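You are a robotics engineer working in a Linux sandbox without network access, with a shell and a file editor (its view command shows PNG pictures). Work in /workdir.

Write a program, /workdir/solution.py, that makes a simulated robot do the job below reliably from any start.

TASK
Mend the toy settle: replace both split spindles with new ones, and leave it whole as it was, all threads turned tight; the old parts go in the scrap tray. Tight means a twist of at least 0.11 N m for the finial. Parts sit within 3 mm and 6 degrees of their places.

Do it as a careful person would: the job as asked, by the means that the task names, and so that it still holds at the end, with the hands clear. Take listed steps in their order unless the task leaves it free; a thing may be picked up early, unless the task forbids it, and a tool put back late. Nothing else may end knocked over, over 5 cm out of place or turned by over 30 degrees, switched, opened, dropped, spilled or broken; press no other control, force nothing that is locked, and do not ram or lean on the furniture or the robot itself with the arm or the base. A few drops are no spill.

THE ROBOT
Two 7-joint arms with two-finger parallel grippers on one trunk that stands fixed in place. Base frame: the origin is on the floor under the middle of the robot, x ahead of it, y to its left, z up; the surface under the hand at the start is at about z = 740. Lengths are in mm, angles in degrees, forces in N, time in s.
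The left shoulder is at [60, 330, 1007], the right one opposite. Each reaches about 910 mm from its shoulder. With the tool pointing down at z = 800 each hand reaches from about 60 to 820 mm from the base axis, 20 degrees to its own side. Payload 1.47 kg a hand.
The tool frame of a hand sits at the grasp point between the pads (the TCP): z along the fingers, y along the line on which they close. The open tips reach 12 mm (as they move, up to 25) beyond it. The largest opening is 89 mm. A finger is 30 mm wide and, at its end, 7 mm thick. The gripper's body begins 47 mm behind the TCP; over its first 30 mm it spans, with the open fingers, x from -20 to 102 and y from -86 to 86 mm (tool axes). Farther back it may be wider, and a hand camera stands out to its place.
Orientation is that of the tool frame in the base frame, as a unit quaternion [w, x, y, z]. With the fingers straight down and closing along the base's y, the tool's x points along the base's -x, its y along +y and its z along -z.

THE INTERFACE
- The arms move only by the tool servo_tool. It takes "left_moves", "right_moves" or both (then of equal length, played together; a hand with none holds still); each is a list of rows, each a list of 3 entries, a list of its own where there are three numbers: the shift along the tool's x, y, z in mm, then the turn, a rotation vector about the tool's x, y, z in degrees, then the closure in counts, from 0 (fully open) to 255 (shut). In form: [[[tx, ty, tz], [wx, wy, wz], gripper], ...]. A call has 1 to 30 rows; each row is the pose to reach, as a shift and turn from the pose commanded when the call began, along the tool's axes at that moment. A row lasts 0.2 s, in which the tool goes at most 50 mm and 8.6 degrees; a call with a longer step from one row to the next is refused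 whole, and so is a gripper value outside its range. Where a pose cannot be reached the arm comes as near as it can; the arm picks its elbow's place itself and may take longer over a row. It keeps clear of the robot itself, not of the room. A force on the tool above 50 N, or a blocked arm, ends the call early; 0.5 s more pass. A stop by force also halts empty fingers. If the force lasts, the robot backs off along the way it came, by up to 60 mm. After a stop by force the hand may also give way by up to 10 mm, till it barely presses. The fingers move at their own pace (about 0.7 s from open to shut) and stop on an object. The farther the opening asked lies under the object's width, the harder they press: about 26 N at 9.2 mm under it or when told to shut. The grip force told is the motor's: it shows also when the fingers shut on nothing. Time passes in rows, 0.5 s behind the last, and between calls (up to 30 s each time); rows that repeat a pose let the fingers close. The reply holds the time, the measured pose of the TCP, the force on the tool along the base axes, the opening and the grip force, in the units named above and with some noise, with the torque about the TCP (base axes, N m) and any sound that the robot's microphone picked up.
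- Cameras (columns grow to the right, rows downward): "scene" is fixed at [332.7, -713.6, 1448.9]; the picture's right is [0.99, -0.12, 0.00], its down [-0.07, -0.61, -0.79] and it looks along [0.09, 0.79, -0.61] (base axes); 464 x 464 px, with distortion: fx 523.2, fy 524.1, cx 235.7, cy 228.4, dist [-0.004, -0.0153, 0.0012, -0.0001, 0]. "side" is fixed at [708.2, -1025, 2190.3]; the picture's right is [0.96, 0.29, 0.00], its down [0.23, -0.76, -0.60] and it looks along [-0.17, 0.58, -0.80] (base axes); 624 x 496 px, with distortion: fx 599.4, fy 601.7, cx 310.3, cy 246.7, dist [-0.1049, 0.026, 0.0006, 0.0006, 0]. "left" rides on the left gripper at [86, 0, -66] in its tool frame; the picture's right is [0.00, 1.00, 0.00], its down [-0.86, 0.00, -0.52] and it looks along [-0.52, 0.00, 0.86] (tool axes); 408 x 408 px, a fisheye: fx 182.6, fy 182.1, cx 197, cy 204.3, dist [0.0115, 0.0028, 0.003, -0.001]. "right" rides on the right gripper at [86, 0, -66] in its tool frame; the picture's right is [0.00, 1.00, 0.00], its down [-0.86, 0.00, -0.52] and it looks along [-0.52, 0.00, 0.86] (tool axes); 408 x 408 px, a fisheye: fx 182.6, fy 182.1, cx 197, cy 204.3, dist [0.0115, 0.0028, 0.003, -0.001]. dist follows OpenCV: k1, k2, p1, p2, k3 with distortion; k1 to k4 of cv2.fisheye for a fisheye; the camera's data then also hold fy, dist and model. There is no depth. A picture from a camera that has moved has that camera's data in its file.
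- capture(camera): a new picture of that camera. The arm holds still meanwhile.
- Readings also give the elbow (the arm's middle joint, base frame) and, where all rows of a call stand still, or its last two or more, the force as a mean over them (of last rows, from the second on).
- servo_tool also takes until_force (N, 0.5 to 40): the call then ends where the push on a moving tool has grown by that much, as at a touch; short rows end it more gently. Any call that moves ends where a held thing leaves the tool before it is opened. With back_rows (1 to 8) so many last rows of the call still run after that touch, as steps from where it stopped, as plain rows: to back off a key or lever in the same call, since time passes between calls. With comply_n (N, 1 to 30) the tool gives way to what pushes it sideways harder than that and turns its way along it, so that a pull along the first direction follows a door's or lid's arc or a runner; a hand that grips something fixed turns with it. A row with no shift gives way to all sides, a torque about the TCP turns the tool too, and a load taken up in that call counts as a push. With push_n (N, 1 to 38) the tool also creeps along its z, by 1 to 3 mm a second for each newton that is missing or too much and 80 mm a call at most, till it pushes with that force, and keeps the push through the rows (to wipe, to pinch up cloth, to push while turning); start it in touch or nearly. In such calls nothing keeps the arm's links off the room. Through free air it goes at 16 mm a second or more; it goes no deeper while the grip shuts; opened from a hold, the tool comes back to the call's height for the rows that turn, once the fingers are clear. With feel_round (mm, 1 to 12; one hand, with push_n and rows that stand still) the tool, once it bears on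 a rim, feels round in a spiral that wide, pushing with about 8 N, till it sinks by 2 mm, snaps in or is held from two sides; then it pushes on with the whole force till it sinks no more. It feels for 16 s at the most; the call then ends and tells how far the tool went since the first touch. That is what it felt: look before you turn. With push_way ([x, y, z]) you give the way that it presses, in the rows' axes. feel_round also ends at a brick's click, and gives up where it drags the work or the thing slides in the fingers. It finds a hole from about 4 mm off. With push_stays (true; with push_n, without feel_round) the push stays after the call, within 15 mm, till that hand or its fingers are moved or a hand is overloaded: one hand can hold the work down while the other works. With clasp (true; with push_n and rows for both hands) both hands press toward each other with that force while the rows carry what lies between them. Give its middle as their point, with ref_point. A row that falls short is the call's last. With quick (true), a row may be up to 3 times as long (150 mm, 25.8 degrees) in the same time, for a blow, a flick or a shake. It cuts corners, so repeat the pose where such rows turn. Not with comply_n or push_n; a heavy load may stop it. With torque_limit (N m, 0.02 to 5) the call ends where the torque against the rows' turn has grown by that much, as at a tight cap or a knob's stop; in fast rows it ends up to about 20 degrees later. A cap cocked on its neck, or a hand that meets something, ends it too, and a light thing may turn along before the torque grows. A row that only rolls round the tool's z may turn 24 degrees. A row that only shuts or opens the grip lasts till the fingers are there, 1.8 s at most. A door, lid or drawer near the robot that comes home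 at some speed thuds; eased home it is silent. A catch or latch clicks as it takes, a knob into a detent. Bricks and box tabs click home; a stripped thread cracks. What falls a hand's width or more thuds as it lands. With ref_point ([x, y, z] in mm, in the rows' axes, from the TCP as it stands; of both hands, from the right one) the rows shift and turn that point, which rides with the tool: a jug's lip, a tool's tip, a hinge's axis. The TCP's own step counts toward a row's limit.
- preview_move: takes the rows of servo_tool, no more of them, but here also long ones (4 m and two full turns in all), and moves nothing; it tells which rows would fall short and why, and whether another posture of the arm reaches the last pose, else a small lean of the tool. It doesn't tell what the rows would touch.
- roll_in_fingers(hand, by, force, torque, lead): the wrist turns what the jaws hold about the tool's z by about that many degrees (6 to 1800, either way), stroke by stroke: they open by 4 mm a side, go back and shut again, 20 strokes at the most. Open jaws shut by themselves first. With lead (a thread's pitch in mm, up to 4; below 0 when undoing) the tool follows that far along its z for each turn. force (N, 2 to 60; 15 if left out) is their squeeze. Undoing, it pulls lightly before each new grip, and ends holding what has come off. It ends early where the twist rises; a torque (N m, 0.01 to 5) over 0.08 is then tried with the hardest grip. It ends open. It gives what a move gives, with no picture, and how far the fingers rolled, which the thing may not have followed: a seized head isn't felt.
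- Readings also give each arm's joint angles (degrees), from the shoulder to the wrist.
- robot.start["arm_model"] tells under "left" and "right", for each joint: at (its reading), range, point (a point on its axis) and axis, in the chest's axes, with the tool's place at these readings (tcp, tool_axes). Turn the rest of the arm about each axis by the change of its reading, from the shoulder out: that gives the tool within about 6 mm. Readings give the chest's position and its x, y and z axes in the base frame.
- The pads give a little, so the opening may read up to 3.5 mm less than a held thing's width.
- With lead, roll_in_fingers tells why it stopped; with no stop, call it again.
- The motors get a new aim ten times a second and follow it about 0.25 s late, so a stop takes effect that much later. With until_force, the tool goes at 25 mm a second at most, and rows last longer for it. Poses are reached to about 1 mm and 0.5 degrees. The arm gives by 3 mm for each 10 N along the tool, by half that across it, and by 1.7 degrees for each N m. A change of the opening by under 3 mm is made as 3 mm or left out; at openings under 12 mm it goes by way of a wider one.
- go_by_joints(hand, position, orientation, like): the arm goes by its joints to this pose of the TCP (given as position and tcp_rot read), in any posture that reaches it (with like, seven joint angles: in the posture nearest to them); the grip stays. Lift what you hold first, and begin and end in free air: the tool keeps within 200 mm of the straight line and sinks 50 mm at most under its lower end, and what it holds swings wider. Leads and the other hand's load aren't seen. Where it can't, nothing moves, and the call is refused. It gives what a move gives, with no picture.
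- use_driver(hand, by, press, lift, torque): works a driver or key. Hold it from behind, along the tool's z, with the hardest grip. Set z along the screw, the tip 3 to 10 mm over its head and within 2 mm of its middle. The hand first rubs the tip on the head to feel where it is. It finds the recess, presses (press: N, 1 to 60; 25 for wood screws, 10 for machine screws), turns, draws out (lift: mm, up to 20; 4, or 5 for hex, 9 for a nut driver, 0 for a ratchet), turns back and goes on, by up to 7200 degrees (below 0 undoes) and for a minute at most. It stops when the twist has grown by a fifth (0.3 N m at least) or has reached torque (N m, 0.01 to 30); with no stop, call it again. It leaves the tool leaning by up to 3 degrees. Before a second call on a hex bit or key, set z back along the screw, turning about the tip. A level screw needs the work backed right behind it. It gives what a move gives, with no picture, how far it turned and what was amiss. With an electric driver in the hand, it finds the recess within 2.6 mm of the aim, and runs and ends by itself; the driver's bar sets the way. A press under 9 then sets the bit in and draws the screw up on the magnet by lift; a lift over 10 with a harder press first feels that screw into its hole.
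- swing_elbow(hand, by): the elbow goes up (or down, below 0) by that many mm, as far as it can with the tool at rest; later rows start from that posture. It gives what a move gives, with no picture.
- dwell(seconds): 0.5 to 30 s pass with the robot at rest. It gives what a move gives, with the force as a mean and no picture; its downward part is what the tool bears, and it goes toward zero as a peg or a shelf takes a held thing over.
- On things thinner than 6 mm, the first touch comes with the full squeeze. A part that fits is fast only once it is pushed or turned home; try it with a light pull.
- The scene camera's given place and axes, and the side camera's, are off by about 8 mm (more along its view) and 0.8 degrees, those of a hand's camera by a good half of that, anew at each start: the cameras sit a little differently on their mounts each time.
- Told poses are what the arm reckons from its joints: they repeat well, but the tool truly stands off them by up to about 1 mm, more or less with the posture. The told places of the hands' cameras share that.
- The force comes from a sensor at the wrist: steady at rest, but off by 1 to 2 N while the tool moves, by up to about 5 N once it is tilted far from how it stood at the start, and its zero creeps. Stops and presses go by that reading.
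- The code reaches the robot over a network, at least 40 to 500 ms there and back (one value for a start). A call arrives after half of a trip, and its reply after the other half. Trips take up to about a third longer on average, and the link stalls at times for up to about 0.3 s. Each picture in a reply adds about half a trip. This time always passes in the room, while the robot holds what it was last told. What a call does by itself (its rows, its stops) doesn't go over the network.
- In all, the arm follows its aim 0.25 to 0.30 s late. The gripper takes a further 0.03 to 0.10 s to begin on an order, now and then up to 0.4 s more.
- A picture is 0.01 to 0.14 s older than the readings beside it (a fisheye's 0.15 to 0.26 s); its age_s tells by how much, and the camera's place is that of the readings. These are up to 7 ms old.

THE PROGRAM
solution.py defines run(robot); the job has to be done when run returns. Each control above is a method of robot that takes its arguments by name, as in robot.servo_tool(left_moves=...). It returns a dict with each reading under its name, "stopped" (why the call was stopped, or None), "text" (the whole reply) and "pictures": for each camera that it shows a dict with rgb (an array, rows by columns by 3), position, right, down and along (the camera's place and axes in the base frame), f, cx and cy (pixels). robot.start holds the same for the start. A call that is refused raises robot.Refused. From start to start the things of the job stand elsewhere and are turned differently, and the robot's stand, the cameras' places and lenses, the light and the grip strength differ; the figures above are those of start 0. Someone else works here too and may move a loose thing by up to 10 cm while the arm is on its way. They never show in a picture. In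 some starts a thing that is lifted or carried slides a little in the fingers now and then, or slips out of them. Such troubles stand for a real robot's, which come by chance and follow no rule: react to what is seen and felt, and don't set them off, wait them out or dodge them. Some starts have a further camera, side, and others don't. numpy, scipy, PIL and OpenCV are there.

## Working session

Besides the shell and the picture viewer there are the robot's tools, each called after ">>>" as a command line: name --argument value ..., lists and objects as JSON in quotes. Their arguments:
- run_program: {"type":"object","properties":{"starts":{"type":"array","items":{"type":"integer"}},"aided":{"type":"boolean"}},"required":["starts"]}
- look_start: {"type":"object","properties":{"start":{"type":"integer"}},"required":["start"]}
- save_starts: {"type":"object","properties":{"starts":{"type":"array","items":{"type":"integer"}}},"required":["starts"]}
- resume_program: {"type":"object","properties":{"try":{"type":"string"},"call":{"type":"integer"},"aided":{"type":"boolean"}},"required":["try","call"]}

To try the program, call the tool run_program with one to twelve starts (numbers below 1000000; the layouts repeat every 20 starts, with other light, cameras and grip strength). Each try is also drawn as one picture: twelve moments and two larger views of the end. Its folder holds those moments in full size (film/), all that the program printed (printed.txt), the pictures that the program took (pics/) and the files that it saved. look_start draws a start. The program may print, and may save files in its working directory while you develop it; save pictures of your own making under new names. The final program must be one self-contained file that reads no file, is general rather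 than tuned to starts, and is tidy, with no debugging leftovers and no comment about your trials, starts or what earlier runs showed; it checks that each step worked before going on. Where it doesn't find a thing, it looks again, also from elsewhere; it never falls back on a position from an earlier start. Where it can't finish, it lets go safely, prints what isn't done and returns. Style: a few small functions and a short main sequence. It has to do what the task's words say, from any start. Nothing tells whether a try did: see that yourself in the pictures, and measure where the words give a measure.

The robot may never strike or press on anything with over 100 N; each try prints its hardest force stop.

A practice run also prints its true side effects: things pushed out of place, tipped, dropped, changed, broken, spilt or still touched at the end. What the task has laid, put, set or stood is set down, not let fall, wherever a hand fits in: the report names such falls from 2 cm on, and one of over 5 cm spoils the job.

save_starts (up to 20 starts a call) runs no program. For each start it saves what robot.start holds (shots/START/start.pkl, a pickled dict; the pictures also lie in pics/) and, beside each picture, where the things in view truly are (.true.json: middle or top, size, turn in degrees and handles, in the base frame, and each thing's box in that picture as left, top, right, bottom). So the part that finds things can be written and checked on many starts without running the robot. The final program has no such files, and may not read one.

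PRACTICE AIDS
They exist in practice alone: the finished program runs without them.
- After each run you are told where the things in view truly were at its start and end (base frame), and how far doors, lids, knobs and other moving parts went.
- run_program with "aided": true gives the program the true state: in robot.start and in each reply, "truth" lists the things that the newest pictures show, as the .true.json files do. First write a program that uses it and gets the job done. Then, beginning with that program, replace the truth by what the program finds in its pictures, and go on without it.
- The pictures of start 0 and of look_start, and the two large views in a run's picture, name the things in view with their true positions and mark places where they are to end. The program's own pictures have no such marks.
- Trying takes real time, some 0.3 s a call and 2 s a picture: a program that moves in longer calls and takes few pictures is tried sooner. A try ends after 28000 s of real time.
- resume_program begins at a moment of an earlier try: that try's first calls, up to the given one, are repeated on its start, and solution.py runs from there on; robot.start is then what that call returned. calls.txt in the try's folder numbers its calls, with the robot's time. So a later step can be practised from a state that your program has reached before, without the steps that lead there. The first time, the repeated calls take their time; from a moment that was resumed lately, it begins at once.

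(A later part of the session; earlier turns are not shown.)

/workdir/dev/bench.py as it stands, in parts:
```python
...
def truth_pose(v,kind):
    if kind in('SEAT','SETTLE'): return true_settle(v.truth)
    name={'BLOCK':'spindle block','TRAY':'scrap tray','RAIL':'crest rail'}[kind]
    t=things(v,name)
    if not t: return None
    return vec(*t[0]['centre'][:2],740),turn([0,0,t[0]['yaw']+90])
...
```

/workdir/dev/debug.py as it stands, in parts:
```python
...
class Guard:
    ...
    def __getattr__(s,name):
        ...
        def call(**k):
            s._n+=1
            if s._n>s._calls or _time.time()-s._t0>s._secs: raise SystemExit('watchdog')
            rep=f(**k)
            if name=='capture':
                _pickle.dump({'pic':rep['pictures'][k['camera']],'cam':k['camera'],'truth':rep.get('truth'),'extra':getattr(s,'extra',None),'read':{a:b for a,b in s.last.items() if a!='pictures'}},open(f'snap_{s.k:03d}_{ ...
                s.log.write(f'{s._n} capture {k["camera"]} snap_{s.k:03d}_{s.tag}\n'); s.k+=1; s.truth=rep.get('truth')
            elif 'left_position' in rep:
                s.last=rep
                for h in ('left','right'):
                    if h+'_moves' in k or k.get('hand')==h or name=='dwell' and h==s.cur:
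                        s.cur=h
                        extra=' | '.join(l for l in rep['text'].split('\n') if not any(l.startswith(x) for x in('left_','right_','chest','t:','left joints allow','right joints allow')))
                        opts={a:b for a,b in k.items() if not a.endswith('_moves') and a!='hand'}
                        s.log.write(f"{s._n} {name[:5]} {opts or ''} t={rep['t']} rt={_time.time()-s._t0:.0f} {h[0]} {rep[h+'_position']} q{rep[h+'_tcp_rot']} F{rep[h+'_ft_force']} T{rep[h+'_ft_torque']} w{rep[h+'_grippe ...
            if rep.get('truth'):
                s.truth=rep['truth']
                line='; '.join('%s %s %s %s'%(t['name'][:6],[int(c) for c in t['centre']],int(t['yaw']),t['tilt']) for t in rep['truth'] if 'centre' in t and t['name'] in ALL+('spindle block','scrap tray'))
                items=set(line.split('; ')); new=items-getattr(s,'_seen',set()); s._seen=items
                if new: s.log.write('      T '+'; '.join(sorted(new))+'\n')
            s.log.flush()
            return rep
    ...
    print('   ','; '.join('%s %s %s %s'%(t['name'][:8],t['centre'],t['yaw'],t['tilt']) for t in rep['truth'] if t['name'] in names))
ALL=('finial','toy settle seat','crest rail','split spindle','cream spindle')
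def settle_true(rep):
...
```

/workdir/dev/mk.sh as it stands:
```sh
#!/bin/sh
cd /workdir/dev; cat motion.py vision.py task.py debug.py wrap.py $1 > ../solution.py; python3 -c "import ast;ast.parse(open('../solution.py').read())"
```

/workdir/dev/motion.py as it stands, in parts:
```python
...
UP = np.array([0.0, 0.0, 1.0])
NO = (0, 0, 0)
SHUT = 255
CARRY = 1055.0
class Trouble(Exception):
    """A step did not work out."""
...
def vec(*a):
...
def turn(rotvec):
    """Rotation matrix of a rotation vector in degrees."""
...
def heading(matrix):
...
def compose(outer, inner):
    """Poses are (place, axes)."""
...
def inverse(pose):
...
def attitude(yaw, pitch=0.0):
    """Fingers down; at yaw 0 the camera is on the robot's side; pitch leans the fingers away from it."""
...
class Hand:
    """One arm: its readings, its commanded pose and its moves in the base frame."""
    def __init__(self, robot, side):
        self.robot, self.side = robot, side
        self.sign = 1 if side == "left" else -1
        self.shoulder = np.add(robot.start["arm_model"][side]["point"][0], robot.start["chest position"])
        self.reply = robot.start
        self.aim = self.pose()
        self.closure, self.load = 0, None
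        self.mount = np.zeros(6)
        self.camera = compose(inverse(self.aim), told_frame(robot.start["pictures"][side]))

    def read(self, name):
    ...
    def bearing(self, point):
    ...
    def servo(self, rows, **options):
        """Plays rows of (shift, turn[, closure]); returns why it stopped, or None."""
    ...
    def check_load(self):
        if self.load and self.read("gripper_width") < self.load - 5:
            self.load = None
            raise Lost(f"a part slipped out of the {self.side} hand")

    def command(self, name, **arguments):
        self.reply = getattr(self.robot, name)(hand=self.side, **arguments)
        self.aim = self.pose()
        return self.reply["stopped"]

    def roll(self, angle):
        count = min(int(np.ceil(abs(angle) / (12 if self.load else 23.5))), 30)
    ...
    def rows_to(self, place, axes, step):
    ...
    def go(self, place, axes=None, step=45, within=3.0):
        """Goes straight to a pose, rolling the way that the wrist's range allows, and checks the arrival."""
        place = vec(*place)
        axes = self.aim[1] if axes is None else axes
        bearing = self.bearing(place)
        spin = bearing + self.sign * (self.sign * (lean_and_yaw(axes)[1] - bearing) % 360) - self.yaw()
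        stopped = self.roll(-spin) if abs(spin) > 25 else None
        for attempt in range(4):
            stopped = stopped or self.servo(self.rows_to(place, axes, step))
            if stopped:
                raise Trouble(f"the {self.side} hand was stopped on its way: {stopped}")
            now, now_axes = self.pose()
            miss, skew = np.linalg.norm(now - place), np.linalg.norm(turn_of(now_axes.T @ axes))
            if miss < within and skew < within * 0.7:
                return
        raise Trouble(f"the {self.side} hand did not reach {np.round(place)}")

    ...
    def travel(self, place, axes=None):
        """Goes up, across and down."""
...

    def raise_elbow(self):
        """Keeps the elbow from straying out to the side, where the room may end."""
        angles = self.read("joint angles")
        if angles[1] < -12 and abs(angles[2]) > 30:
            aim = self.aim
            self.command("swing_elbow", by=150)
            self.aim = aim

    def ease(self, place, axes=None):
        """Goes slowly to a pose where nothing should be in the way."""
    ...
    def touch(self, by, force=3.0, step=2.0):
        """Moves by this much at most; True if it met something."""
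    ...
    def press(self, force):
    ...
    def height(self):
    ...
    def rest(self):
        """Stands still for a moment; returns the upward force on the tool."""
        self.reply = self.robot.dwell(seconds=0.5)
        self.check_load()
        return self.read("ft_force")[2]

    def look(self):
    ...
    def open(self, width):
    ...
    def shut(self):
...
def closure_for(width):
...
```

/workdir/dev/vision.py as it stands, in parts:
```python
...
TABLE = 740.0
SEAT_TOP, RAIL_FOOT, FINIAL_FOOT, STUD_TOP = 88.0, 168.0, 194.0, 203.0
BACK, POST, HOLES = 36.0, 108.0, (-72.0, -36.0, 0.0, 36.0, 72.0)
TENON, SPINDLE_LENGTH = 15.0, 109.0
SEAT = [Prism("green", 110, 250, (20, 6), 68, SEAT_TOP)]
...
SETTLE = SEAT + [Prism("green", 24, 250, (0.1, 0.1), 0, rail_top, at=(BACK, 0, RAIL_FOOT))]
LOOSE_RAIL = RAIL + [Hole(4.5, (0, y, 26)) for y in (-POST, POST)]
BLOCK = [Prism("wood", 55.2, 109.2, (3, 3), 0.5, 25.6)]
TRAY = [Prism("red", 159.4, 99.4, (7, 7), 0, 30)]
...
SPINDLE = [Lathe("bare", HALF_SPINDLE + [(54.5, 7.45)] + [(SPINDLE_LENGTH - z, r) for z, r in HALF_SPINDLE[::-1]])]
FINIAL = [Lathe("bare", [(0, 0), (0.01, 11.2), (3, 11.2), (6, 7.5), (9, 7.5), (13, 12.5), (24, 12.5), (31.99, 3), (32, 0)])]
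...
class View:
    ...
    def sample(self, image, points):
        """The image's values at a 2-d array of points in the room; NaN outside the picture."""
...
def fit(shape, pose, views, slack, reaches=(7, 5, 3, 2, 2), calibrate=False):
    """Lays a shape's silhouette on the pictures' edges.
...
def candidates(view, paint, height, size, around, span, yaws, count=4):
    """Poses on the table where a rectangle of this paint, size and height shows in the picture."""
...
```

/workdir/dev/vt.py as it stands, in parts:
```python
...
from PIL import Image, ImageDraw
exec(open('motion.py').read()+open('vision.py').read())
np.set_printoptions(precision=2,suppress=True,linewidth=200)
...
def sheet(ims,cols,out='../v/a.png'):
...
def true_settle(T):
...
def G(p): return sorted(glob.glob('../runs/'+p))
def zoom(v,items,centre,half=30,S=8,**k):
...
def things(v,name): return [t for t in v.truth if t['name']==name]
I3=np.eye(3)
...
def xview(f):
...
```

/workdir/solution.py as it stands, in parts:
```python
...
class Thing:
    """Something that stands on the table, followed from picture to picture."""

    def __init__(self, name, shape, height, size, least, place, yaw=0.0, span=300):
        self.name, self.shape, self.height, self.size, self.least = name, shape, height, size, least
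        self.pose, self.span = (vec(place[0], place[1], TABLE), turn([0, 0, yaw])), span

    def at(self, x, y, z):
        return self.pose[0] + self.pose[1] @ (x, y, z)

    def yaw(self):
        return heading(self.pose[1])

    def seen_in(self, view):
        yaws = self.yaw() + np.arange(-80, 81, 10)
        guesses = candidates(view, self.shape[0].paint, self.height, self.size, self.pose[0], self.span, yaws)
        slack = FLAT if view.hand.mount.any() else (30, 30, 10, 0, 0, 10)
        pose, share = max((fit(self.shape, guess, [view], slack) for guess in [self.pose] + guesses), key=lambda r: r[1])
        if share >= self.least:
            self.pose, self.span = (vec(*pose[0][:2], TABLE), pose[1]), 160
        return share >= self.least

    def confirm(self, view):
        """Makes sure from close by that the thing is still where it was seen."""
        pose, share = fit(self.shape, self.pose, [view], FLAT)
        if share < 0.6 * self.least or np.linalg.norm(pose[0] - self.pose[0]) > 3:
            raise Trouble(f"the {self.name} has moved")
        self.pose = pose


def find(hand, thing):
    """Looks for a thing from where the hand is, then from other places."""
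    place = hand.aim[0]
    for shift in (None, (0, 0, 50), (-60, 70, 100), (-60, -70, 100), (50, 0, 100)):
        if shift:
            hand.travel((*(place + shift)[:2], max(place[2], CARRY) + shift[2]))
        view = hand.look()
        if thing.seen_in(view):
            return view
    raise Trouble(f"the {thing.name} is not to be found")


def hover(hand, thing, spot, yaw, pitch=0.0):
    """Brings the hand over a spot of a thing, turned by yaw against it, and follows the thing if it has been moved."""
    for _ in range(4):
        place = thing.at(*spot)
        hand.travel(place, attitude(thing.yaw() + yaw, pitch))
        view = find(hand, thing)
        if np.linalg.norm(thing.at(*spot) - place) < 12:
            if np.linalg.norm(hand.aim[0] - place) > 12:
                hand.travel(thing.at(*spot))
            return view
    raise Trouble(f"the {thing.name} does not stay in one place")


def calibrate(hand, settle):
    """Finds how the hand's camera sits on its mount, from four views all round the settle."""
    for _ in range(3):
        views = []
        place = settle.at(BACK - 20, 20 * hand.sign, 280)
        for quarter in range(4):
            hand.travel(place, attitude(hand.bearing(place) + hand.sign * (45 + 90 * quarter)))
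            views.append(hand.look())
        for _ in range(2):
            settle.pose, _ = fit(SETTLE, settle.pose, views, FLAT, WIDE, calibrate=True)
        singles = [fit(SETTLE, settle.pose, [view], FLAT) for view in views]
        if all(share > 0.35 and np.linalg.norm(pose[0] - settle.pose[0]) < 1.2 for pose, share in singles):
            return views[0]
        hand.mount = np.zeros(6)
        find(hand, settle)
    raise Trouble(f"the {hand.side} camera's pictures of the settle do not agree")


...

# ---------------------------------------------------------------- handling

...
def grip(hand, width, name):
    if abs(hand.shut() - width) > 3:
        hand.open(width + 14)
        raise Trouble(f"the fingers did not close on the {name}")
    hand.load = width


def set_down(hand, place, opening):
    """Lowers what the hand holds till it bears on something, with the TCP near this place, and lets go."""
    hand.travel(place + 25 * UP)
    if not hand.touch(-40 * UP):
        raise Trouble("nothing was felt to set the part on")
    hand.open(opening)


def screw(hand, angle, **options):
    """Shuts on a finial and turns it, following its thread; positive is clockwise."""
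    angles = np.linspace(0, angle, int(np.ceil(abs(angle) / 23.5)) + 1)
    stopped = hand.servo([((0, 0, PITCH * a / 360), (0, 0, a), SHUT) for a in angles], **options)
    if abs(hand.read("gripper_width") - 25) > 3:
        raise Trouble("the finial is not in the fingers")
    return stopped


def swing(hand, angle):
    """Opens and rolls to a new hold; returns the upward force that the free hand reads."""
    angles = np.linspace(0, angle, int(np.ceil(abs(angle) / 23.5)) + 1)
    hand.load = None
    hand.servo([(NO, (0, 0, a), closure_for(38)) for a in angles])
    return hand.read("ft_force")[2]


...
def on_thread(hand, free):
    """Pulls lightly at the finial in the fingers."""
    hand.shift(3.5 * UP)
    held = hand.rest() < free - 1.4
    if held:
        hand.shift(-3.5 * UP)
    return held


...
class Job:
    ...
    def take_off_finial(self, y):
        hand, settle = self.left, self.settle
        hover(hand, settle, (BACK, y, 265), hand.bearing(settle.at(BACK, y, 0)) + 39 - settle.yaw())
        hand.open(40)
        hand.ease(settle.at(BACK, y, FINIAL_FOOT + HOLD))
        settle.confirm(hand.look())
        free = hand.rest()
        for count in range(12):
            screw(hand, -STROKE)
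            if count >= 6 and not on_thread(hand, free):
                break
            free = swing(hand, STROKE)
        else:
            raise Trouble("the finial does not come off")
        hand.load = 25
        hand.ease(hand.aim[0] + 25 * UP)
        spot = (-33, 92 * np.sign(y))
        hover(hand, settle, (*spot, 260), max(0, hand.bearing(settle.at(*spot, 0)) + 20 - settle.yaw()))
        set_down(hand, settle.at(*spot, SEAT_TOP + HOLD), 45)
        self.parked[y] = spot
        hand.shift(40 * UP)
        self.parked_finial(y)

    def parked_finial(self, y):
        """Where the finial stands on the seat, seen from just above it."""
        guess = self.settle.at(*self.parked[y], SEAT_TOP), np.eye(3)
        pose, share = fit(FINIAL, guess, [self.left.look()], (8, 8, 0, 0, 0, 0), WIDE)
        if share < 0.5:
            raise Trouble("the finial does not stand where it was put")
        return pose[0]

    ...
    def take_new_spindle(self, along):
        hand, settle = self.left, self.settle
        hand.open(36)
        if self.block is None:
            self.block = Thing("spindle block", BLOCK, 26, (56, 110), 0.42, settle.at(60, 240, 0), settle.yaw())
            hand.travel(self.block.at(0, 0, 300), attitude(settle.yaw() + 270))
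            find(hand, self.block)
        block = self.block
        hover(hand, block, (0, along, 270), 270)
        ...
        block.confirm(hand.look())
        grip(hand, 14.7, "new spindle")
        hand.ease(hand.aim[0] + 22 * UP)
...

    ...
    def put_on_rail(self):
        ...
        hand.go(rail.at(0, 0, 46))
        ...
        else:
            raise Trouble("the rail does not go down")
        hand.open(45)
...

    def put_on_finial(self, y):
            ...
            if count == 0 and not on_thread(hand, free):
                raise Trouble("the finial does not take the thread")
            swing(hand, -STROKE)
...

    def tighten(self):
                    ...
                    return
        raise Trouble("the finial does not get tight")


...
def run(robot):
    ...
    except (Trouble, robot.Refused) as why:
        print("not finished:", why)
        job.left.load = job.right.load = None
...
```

```bash
cd /workdir/dev; export OMP_NUM_THREADS=1; cat > t21.py <<'E'
exec(open('vt.py').read())
WIDE = (14, 10, 7, 5, 3, 2, 2)
ims=[]
for run in G('019_*')+G('018_*'):
    fs=sorted(glob.glob(run+'/snap_*_fit_spindle.pkl'))
    out=run[8:]
    for f in fs[0::3]:
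        v=xview(f); tcp=v.tool[0]
        sp=[t for t in things(v,'cream spindle') if np.hypot(*(np.array(t['centre'])-tcp)[:2])<8]
        if not sp: continue
        true=np.array(sp[0]['centre'])-[0,0,54.5]
        g=(tcp-[0,0,89-5],I3)
        p,s=fit(SPINDLE,g,[v],(0.3,0.3,8,0,0,0),WIDE)
        out+=' | %s true %s s%.2f'%(np.round(p[0]-tcp,1),np.round(true-tcp,1),s)
        if len(ims)<6: ims.append(zoom(v,[(SPINDLE,p)],tcp-[0,0,50],half=50,S=4))
    print(out)
sheet(ims,3)
E
python3 t21.py
```

```text
019_start19
019_start21 | [ -0.   -0.  -88.8] true [  0.4   0.2 -89. ] s0.16 | [ -0.1   0.  -90.2] true [ -0.1  -0.1 -88.5] s0.16
019_start26 | [ -0.   -0.  -89.6] true [ -0.2  -0.8 -89.1] s0.17 | [ -0.   -0.  -90.4] true [  0.2  -0.2 -88.8] s0.18
019_start27 | [  0.  -0. -88.] true [  1.2   0.3 -88.1] s0.17 | [ -0.1   0.  -89.1] true [  0.3   1.4 -88.9] s0.17
019_start28 | [  0.   -0.  -90.1] true [ -0.2  -0.8 -89.1] s0.20 | [  0.1  -0.1 -88.1] true [  0.1   0.  -88.4] s0.17
019_start29 | [ -0.1   0.  -89.9] true [  0.1  -0.6 -89. ] s0.21 | [ -0.1   0.  -89.2] true [  0.4   0.  -88.8] s0.16
019_start30 | [ -0.   -0.  -88.9] true [  0.4  -0.2 -89.4] s0.17 | [  0.1  -0.1 -90.1] true [ -0.8  -0.2 -89.1] s0.14
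019_start31 | [ -0.   -0.  -88.2] true [  0.4  -0.6 -89.5] s0.19 | [ -0.1   0.  -88.6] true [  0.8  -0.3 -88.4] s0.19
019_start32 | [ -0.  -0. -90.] true [ -0.7   0.9 -88.8] s0.16 | [ -0.1   0.  -91.1] true [ -1.9  -0.7 -88.4] s0.15
019_start33 | [ -0.   -0.  -90.1] true [ -0.4  -0.4 -89.2] s0.19 | [ -0.   -0.  -89.8] true [ -0.3   0.5 -89.5] s0.19
019_start34
019_start8 | [ -0.1   0.  -88.9] true [  0.2  -0.3 -88.8] s0.14 | [ -0.1   0.  -87.4] true [  0.6   0.  -88.8] s0.15
018_start0 | [ -0.1   0.  -91.6] true [ -0.8  -1.1 -89.3] s0.14 | [  0.   -0.  -89.9] true [ -0.9   0.3 -89.8] s0.16
018_start1 | [  0.   -0.  -88.7] true [  0.    0.3 -88.6] s0.17 | [  0.1  -0.1 -90.1] true [ -0.4   0.  -88.9] s0.17
018_start10 | [  0.3  -0.2 -88.2] true [  0.9   0.7 -88.9] s0.18 | [  0.1  -0.1 -87.8] true [  1.    0.8 -89.1] s0.16
018_start18 | [ -0.   -0.  -90.4] true [  0.5  -0.3 -88.3] s0.14 | [  0.1  -0.1 -89.6] true [  0.7   0.6 -88.7] s0.15
018_start19 | [ -0.   0. -89.] true [ -0.3   0.1 -88.5] s0.17 | [ -0.1   0.  -92.2] true [ -0.9  -0.6 -88.6] s0.14
018_start21 | [ -0.   -0.  -89.1] true [  0.2   0.2 -88.5] s0.16 | [ -0.1   0.  -91.1] true [ -0.2  -0.6 -88.3] s0.15
018_start23 | [  0.1  -0.1 -89.8] true [ -0.2   0.4 -88.8] s0.16 | [  0.1  -0.1 -90. ] true [  0.2   0.3 -88.2] s0.15
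018_start24 | [ -0.1   0.  -82.7] true [  0.1   0.4 -88.8] s0.10 | [ -0.1   0.  -83.5] true [ -0.1   0.  -88.7] s0.08
018_start25 | [ -0.1   0.  -89.3] true [ -0.1  -0.2 -88.5] s0.17 | [ -0.   -0.  -91.9] true [ -1.   -1.5 -89. ] s0.17
018_start26 | [ -0.2   0.1 -90.4] true [ -0.2  -0.4 -89.4] s0.15 | [  0.1  -0.1 -89. ] true [ -0.1  -0.3 -88.3] s0.17
018_start29
018_start8 | [ -0.1   0.  -88.1] true [  0.4   0.3 -88.3] s0.16 | [ -0.   -0.  -89.1] true [  0.3  -0.1 -88.6] s0.16
```

View /workdir/v/a.png

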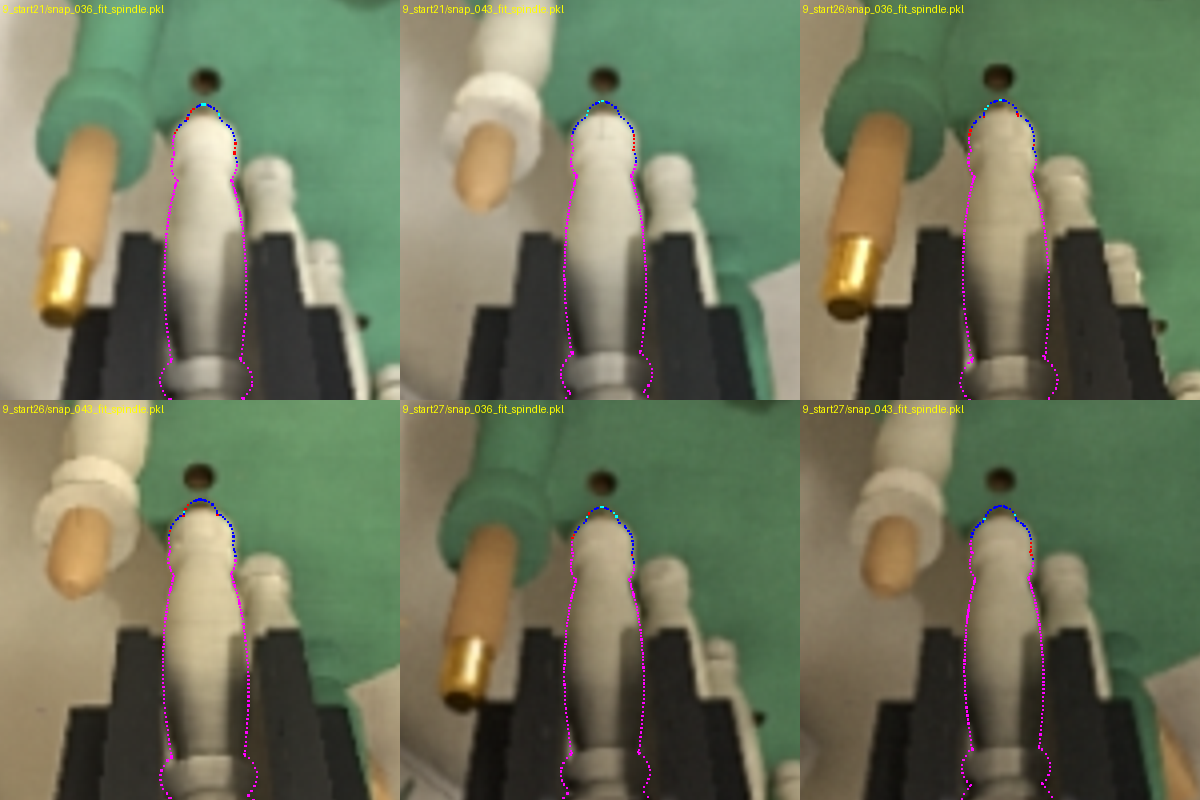

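```bash
cd /workdir/dev; cp task.py task_v2.py; cp motion.py motion_v2.py; cp vision.py vision_v2.py
python3 - <<'E'
import re
s=open('motion.py').read()
s=s.replace('''        self.closure, self.load = 0, None
''','''        self.closure, self.load, self.held = 0, None, None
''')
s=s.replace('''        stopped = self.roll(-spin) if abs(spin) > 25 else None
        for attempt in range(4):
            stopped = stopped or self.servo(self.rows_to(place, axes, step))
''','''        stopped = None
        if abs(spin) > 25:
            stopped = self.roll(-spin)
            self.raise_elbow()
        for _ in range(4):
            stopped = stopped or self.servo(self.rows_to(place, axes, step))
''')
s=s.replace('''        angles = self.read("joint angles")
        if angles[1] < -12 and abs(angles[2]) > 30:
            aim = self.aim
            self.command("swing_elbow", by=150)
            self.aim = aim
''','''        if self.sign * (self.read("elbow")[1] - self.shoulder[1]) > 60:
            self.reply = self.robot.swing_elbow(hand=self.side, by=150)
''')
s=s.replace('''    def command(self, name, **arguments):
        self.reply = getattr(self.robot, name)(hand=self.side, **arguments)
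        self.aim = self.pose()
        return self.reply["stopped"]

''','')
s=s.replace('''    def raise_elbow(self):''','''    def holding(self, place, axes):
        """The tool's pose that puts the held part at this pose."""
        return compose((place, axes), inverse(self.held))

    def raise_elbow(self):''')
open('motion.py','w').write(s)
E
cat > task.py <<'E'


# ---------------------------------------------------------------- finding things

FLAT = (30, 30, 0, 0, 0, 10)
WIDE = (14, 10, 7, 5, 3, 2, 2)


class Thing:
    """Something that stands on the table, followed from picture to picture."""

    def __init__(self, name, shape, height, size, least, place, yaw=0.0, span=300):
        self.name, self.shape, self.height, self.size, self.least = name, shape, height, size, least
        self.pose, self.span = (vec(place[0], place[1], TABLE), turn([0, 0, yaw])), span

    def at(self, x, y, z):
        return self.pose[0] + self.pose[1] @ (x, y, z)

    def yaw(self):
        return heading(self.pose[1])

    def seen_in(self, view):
        yaws = self.yaw() + np.arange(-80, 81, 10)
        guesses = candidates(view, self.shape[0].paint, self.height, self.size, self.pose[0], self.span, yaws)
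        slack = FLAT if view.hand.mount.any() else (30, 30, 10, 0, 0, 10)
        pose, share = max((fit(self.shape, guess, [view], slack) for guess in [self.pose] + guesses), key=lambda r: r[1])
        if share >= self.least:
            self.pose, self.span = (vec(*pose[0][:2], TABLE), pose[1]), 160
        return share >= self.least

    def confirm(self, view):
        """Makes sure from close by that the thing is still where it was seen."""
        pose, share = fit(self.shape, self.pose, [view], FLAT)
        if share < 0.6 * self.least or np.linalg.norm(pose[0] - self.pose[0]) > 3:
            raise Trouble(f"the {self.name} has moved")
        self.pose = pose


def find(hand, thing):
    """Looks for a thing from where the hand is, then from other places."""
    place = hand.aim[0]
    for shift in (None, (0, 0, 50), (-60, 70, 100), (-60, -70, 100), (50, 0, 100)):
        if shift:
            hand.travel((*(place + shift)[:2], max(place[2], CARRY) + shift[2]))
        view = hand.look()
        if thing.seen_in(view):
            return view
    raise Trouble(f"the {thing.name} is not to be found")


def hover(hand, thing, spot, yaw, pitch=0.0):
    """Brings the hand over a spot of a thing, turned by yaw against it, and follows the thing if it has been moved."""
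    for _ in range(4):
        place = thing.at(*spot)
        hand.travel(place, attitude(thing.yaw() + yaw, pitch))
        view = find(hand, thing)
        if np.linalg.norm(thing.at(*spot) - place) < 12:
            if np.linalg.norm(hand.aim[0] - place) > 12:
                hand.travel(thing.at(*spot))
            return view
    raise Trouble(f"the {thing.name} does not stay in one place")


def calibrate(hand, settle):
    """Finds how the hand's camera sits on its mount, from four views all round the settle."""
    hand.mount, views = np.zeros(6), []
    place = settle.at(BACK - 20, 20 * hand.sign, 280)
    for quarter in range(4):
        hand.travel(place, attitude(hand.bearing(place) + hand.sign * (45 + 90 * quarter)))
        views.append(hand.look())
    for _ in range(2):
        settle.pose, _ = fit(SETTLE, settle.pose, views, FLAT, WIDE, calibrate=True)
    singles = [fit(SETTLE, settle.pose, [view], FLAT) for view in views]
    if not all(share > 0.35 and np.linalg.norm(pose[0] - settle.pose[0]) < 1.2 for pose, share in singles):
        hand.mount = np.zeros(6)
        find(hand, settle)
        raise Trouble(f"the {hand.side} camera's pictures of the settle do not agree")


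def spindles(view, settle):
    """What stands in each hole of the back: "split" (brown), "sound" (cream) or None (the green seat shows)."""
    points = np.array([[settle.at(BACK - 3, y + aside, z) for z in range(104, 112) for aside in (-2, 0, 2)] for y in HOLES])
    colour = view.sample(view.rgb, points)
    tints = np.log(np.median(colour[..., 0] / (colour[..., 1] + 1e-3), axis=1))
    return {y: "split" if red > 0.13 else "sound" if red > -0.2 else None for y, red in zip(HOLES, tints)}


# ---------------------------------------------------------------- handling

STROKE, PITCH, THREAD, TIGHT, HOLD = 282.0, 1.0, 1900.0, 0.15, 29.0


def grip(hand, name, width, pose):
    """Shuts on a part that stands at this pose."""
    if abs(hand.shut() - width) > 3:
        hand.open(hand.read("gripper_width") + 14)
        raise Trouble(f"the fingers did not close on the {name}")
    hand.load, hand.held = width, compose(inverse(hand.pose()), pose)


def set_down(hand, place, opening):
    """Lowers what the hand holds till it bears on something, with the TCP near this place, and lets go."""
    hand.travel(place + 25 * UP)
    if not hand.touch(-40 * UP):
        raise Trouble("nothing was felt to set the part on")
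    hand.open(opening)


def screw(hand, angle, **options):
    """Shuts on a finial and turns it, following its thread; positive is clockwise."""
    angles = np.linspace(0, angle, int(np.ceil(abs(angle) / 23.5)) + 1)
    stopped = hand.servo([((0, 0, PITCH * a / 360), (0, 0, a), SHUT) for a in angles], **options)
    if abs(hand.read("gripper_width") - 25) > 3:
        raise Trouble("the finial is not in the fingers")
    return stopped


def swing(hand, angle):
    """Opens and rolls to a new hold; returns the upward force that the free hand reads."""
    angles = np.linspace(0, angle, int(np.ceil(abs(angle) / 23.5)) + 1)
    hand.load = None
    hand.servo([(NO, (0, 0, a), closure_for(38)) for a in angles])
    return hand.read("ft_force")[2]


def on_thread(hand, free):
    """Pulls lightly at the finial in the fingers."""
    hand.shift(3.5 * UP)
    held = hand.rest() < free - 1.4
    if held:
        hand.shift(-3.5 * UP)
    return held


def feel_in(hand, place, aside, depth):
    """Touches down beside a hole or stud to learn its level, then at it and in rings round it till the part sinks."""
    hand.ease(place + aside + 15 * UP)
    if not hand.touch(-25 * UP, step=1):
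        raise Trouble("nothing was felt under the part")
    top = hand.height()
    rings = [(0, 0)] + [(1.8, a) for a in range(0, 360, 60)] + [(3.4, a) for a in range(0, 360, 30)]
    for radius, angle in rings:
        hand.go((*hand.aim[0][:2], top + 3))
        hand.go(vec(*place[:2], top + 3) + turn([0, 0, angle]) @ (radius, 0, 0))
        hand.touch(-(7 + 1.5 * depth) * UP, step=1)
        if hand.height() > top - depth:
            hand.press(7)
        if hand.height() < top - depth:
            return
    raise Trouble("the part does not go into its place")


def tighten(hand, free):
    """Turns the finial in the fingers on in small steps till the wrist feels enough twist."""
    twist = 0.0
    for _ in range(12):
        hand.servo([(NO, (0, 0, 4))] * 5)
        twist = max(twist, hand.read("ft_torque")[2] - free)
        if twist >= TIGHT:
            return
    if twist < TIGHT - 0.02:
        raise Trouble("the finial does not get tight")


# ---------------------------------------------------------------- the job

RAIL_WAY = (-145, -100, 22), (-140, -50, 50), (0, 0, 215), (BACK, 0, 215)


class Job:
    def __init__(self, robot):
        self.robot = robot
        self.hands = self.left, self.right = Hand(robot, "left"), Hand(robot, "right")
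        self.settle = Thing("settle", SETTLE, SEAT_TOP, (110, 250), 0.25, (450, 0), span=350)
        self.tray = self.block = self.rail = None
        self.parked = {y: (-33, 92 * np.sign(y)) for y in (-POST, POST)}

    def attempt(self, step, *arguments):
        """Does a step; where it goes wrong, draws back and begins it again."""
        for tries_left in (3, 2, 1, 0):
            try:
                return step(*arguments)
            except (Trouble, self.robot.Refused) as why:
                if not tries_left or isinstance(why, Lost):
                    raise
                print(f"{why}; trying again")
                self.draw_back()

    def draw_back(self):
        for hand in self.hands:
            if hand.closure == SHUT and not hand.load:
                hand.open(hand.read("gripper_width") + 14)
        for hand in self.hands:
            if hand.aim[0][2] < CARRY - 5:
                hand.go((*hand.aim[0][:2], CARRY), step=20)

    def stand_by(self, hand):
        place = self.settle.pose[0] + ((56, 260, 320) if hand is self.left else (0, -400, 320))
        hand.travel(place, attitude(30 if hand is self.left else -180))

    def yaw_from(self, hand, x, y, turned):
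        """The yaw against the settle at which the wrist, over this spot, stands so far into its range."""
        return hand.bearing(self.settle.at(x, y, 0)) + turned - self.settle.yaw()

    def survey(self):
        find(self.left, self.settle)
        self.stand_by(self.left)
        self.attempt(calibrate, self.right, self.settle)
        self.stand_by(self.right)
        self.tray = Thing("scrap tray", TRAY, 30, (160, 100), 0.62, self.right.aim[0] + (120, 100, 0))
        find(self.right, self.tray)
        self.attempt(calibrate, self.left, self.settle)

    def inspect(self):
        return spindles(hover(self.left, self.settle, (-15, 10, 280), self.yaw_from(self.left, -15, 10, 30)), self.settle)

    def split_spindles(self):
        split = [y for y, kind in self.inspect().items() if kind == "split"]
        if len(split) != 2:
            raise Trouble(f"{len(split)} split spindles were seen instead of two")
        return split

    def take_both_finials(self, lead):
        """A finial in each hand, so that either hand keeps the settle from turning along with the other.

        Returns the twist that each wrist reads while it is free.
        """
        settle, free = self.settle, []
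        for hand in self.hands:
            hand.open(40)
            hover(hand, settle, (BACK, POST * hand.sign, 265), lead - 90 * hand.sign)
        for hand in self.hands:
            hand.ease(settle.at(BACK, POST * hand.sign, FINIAL_FOOT + HOLD))
            settle.confirm(hand.look())
            free.append(hand.read("ft_torque")[2])
        for hand in self.hands:
            screw(hand, 0)
        return free

    def loosen_finials(self):
        self.take_both_finials(-20)
        for hand in self.hands:
            hand.servo([(NO, (0, 0, -angle)) for angle in range(5, 41, 5)])
        self.draw_back()
        self.stand_by(self.right)

    def tighten_finials(self):
        for hand, free in zip(self.hands, self.take_both_finials(25)):
            tighten(hand, free)
        self.draw_back()

    def take_off_finial(self, y):
        hand, settle = self.left, self.settle
        if not hand.load:
            hand.open(40)
            hover(hand, settle, (BACK, y, 265), self.yaw_from(hand, BACK, y, 39))
            hand.ease(settle.at(BACK, y, FINIAL_FOOT + HOLD))
            settle.confirm(hand.look())
            free = hand.rest()
            for count in range(12):
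                screw(hand, -STROKE)
                if count >= 6 and not on_thread(hand, free):
                    break
                free = swing(hand, STROKE)
            else:
                raise Trouble("the finial does not come off")
            hand.load = 25
            hand.ease(hand.aim[0] + 25 * UP)
        spot = self.parked[y]
        hover(hand, settle, (*spot, 260), max(0, self.yaw_from(hand, *spot, 20)))
        set_down(hand, settle.at(*spot, SEAT_TOP + HOLD), 45)
        hand.shift(40 * UP)
        self.parked_finial(y)

    def parked_finial(self, y):
        """Where the finial stands on the seat, seen from just above it."""
        guess = self.settle.at(*self.parked[y], SEAT_TOP), np.eye(3)
        pose, share = fit(FINIAL, guess, [self.left.look()], (8, 8, 0, 0, 0, 0), WIDE)
        if share < 0.5:
            raise Trouble("the finial does not stand where it was put")
        return pose

    def take_off_rail(self):
        hand, settle = self.left, self.settle
        if not hand.load:
            hand.open(45)
            hover(hand, settle, (BACK, 0, 270), 90)
            hand.ease(settle.at(BACK, 0, RAIL_FOOT + 34), attitude(settle.yaw() + 90))
            settle.confirm(hand.look())
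            grip(hand, "rail", 24, (settle.at(BACK, 0, RAIL_FOOT), settle.pose[1]))
            settle.shape = SEAT
            hand.ease(hand.aim[0] + 45 * UP)
        for spot in RAIL_WAY[-2::-1]:
            hand.go(*hand.holding(settle.at(*spot), settle.pose[1]))
        self.rail = Thing("rail", LOOSE_RAIL, 33, (24, 250), 0.6, settle.at(*RAIL_WAY[0]), settle.yaw(), span=160)
        set_down(hand, hand.holding(*self.rail.pose)[0], 45)
        hand.shift(110 * UP)
        find(hand, self.rail)
        hand.go((*hand.aim[0][:2], CARRY))

    def scrap_spindle(self, y, lane):
        hand, settle, tray = self.right, self.settle, self.tray
        if not hand.load:
            hand.open(26)
            hover(hand, settle, (-30, y, 260), 180, -20)
            axes = attitude(settle.yaw() + 180, -62)
            hand.go(settle.at(BACK, y, 147) - 60 * axes[:, 2], axes)
            settle.confirm(hand.look())
            hand.ease(settle.at(BACK, y, 132) - 12 * axes[:, 2])
            grip(hand, "split spindle", 14.7, (settle.at(BACK, y, SEAT_TOP - TENON), settle.pose[1]))
            hand.ease(hand.aim[0] + 22 * UP)
            hand.shift(settle.pose[1] @ (-45, 0, 35))
            hand.go(settle.at(-20, -200, 190))
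        hover(hand, tray, (-30, 0, 190), 180, 10)
        hand.go(tray.at(0, lane, 130))
        tray.confirm(hand.look())
        set_down(hand, tray.at(0, lane, 36), 26)
        hand.go(tray.at(-30, lane, 270))
        hand.look()

    def take_new_spindle(self, along):
        hand, settle = self.left, self.settle
        hand.open(36)
        if self.block is None:
            self.block = Thing("spindle block", BLOCK, 26, (56, 110), 0.42, settle.at(60, 240, 0), settle.yaw())
            hand.travel(self.block.at(0, 0, 300), attitude(settle.yaw() + 270))
            settle.seen_in(find(hand, self.block))
        block = self.block
        hover(hand, block, (0, along, 270), 270)
        hover(hand, block, (0, along, 165), 270)
        hand.ease(block.at(0, along, 100))
        block.confirm(hand.look())
        grip(hand, "new spindle", 14.7, (block.at(0, along, 11), block.pose[1]))
        hand.ease(hand.aim[0] + 22 * UP)
        hand.go((*hand.aim[0][:2], TABLE + 225))

    def fit_spindle(self, y, along):
        hand, settle = self.left, self.settle
        if not hand.load:
            self.take_new_spindle(along)
        hover(hand, settle, (90, 165, 225), 285)
        hand.go(settle.at(90, y, 205))
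        hand.ease(settle.at(BACK, y, 197))
        settle.confirm(hand.look())
        feel_in(hand, settle.at(BACK, y, 177), settle.pose[1] @ (-8, 0, 0), 10)
        hand.press(7)
        hand.open(28)
        hand.go((*hand.aim[0][:2], 1005), step=20)
        if self.inspect()[y] != "sound":
            raise Trouble("the new spindle does not stand in its hole")

    def take_rail(self):
        hand, settle, rail = self.left, self.settle, self.rail
        hand.open(45)
        settle.seen_in(hover(hand, rail, (0, 0, 265), 90))
        hand.go(rail.at(0, 0, 120), attitude(rail.yaw() + 90))
        rail.confirm(hand.look())
        hand.ease(rail.at(0, 0, 34))
        rail.confirm(hand.look())
        grip(hand, "rail", 24, rail.pose)
        hand.shift(22 * UP)

    def see_held_rail(self, view):
        pose, _ = fit(LOOSE_RAIL, compose(view.tool, self.left.held), [view], (2, 5, 6, 5, 1, 1), WIDE)
        self.left.held = compose(inverse(view.tool), pose)

    def put_on_rail(self):
        hand, settle = self.left, self.settle
        if hand.load:
            self.see_held_rail(hover(hand, settle, (-130, 0, 250), 90))
        else:
            self.take_rail()
            hand.go(*hand.holding(settle.at(*RAIL_WAY[1]), settle.pose[1]))
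            self.see_held_rail(hand.look())
        for spot in RAIL_WAY[2:]:
            hand.go(*hand.holding(settle.at(*spot), settle.pose[1]))
        view = hand.look()
        settle.confirm(view)
        self.see_held_rail(view)
        hand.ease(*hand.holding(settle.at(BACK, 0, STUD_TOP + 6), settle.pose[1]))
        seated = hand.holding(settle.at(BACK, 0, RAIL_FOOT), settle.pose[1])[0][2]
        for _ in range(4):
            hand.touch((seated - 5 - hand.aim[0][2]) * UP, force=4)
            hand.press(6)
            if hand.height() < seated + 3:
                break
            circle = [((1.2 * np.cos(a) * min(1, a), 1.2 * np.sin(a) * min(1, a), 0), NO) for a in np.linspace(0, 4 * np.pi, 16)]
            hand.servo(circle + [(NO, NO)], push_n=5)
        else:
            raise Trouble("the rail does not go down")
        hand.open(45)
        hand.go((*hand.aim[0][:2], 1010))
        settle.shape = SETTLE

    def put_on_finial(self, y):
        hand, settle, spot = self.left, self.settle, self.parked[y]
        if not hand.load:
            hand.open(45)
            hover(hand, settle, (*spot, 265), max(0, self.yaw_from(hand, *spot, 20)))
            hand.go(settle.at(*spot, 160))
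            pose = self.parked_finial(y)
            hand.ease(pose[0] + HOLD * UP)
            grip(hand, "finial", 25, pose)
            hand.shift(20 * UP)
        hover(hand, settle, (BACK, y, 262), self.yaw_from(hand, BACK, y, 39 + STROKE))
        free = hand.rest()
        feel_in(hand, settle.at(BACK, y, STUD_TOP + HOLD), 4.5 * hand.aim[1][:, 1], 2.2)
        turned = 0.0
        for count in range(12):
            before = hand.yaw()
            stopped = screw(hand, STROKE, torque_limit=0.08)
            stroke = before - hand.yaw()
            turned += stroke
            if stopped and turned > THREAD:
                hand.open(40)
                return hand.go((*hand.aim[0][:2], 1010))
            if count == 0 and not on_thread(hand, free):
                raise Trouble("the finial does not take the thread")
            swing(hand, -stroke)
        raise Trouble("the finial does not run down its thread")


def run(robot):
    job = Job(robot)
    try:
        job.survey()
        split = job.attempt(job.split_spindles)
        job.attempt(job.loosen_finials)
        for y in (-POST, POST):
            job.attempt(job.take_off_finial, y)
        job.attempt(job.take_off_rail)
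        job.stand_by(job.left)
        for y, lane in zip(split, (-16, 16)):
            job.attempt(job.scrap_spindle, y, lane)
        job.stand_by(job.right)
        for y, along in zip(split, (25, -25)):
            job.attempt(job.fit_spindle, y, along)
        job.attempt(job.put_on_rail)
        for y in (-POST, POST):
            job.attempt(job.put_on_finial, y)
        job.attempt(job.tighten_finials)
        print("done")
    except (Trouble, robot.Refused) as why:
        print("not finished:", why)
        job.left.load = job.right.load = None
        robot.dwell(seconds=3)
        job.left.look(), job.right.look()
        robot.capture(camera="scene")
E
cat > t22.py <<'E'
exec(open('vt.py').read())
src=open('task.py').read(); exec(src[:src.index('# ---------------------------------------------------------------- handling')])
for run in G('019_*')+G('018_*'):
    f=sorted(glob.glob(run+'/snap_006_*'))[0]; v=xview(f)
    v.hand.mount=xview(sorted(glob.glob(run+'/snap_010_*'))[0]).hand.mount
    s=Thing("settle", SETTLE, SEAT_TOP, (110, 250), 0.25, (450, 0)); s.pose=true_settle(v.truth)
    points = np.array([[s.at(BACK - 3, y + aside, z) for z in range(104, 112) for aside in (-2, 0, 2)] for y in HOLES])
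    colour = v.sample(v.rgb, points)
    print(run[8:],np.log(np.median(colour[..., 0] / (colour[..., 1] + 1e-3), axis=1)))
E
python3 t22.py; sh mk.sh
```

```text
019_start19 [ 0.23 -0.02 -0.02  0.25 -0.01]
019_start21 [ 0.24 -0.01 -0.02  0.24 -0.02]
019_start26 [ 0.26 -0.   -0.01  0.26 -0.02]
019_start27 [ 0.26  0.   -0.01  0.25 -0.01]
019_start28 [ 0.25 -0.01 -0.01  0.26 -0.01]
019_start29 [ 0.26 -0.01 -0.01  0.25 -0.01]
019_start30 [ 0.28 -0.01 -0.01  0.28 -0.01]
019_start31 [ 0.22 -0.02 -0.01  0.26 -0.01]
019_start32 [ 0.25 -0.02 -0.02  0.24 -0.02]
019_start33 [ 0.26 -0.01 -0.    0.25 -0.01]
019_start34 [ 0.25 -0.02 -0.01  0.26 -0.02]
019_start8 [ 0.24 -0.01 -0.01  0.25 -0.01]
018_start0 [ 0.25 -0.01 -0.01  0.25 -0.01]
018_start1 [ 0.24 -0.   -0.01  0.26 -0.01]
018_start10 [ 0.26 -0.01 -0.01  0.25 -0.  ]
018_start18 [ 0.25 -0.01 -0.02  0.23 -0.02]
018_start19 [ 0.23 -0.01 -0.01  0.23 -0.02]
018_start21 [ 0.24 -0.01 -0.03  0.24 -0.02]
018_start23 [ 0.28 -0.01 -0.02  0.24 -0.02]
018_start24 [ 0.25 -0.01 -0.01  0.25 -0.01]
018_start25 [ 0.25 -0.01 -0.01  0.25 -0.01]
018_start26 [ 0.26 -0.   -0.01  0.26 -0.01]
018_start29 [ 0.25 -0.02 -0.02  0.26 -0.01]
018_start8 [ 0.25 -0.01 -0.01  0.27 -0.01]
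```

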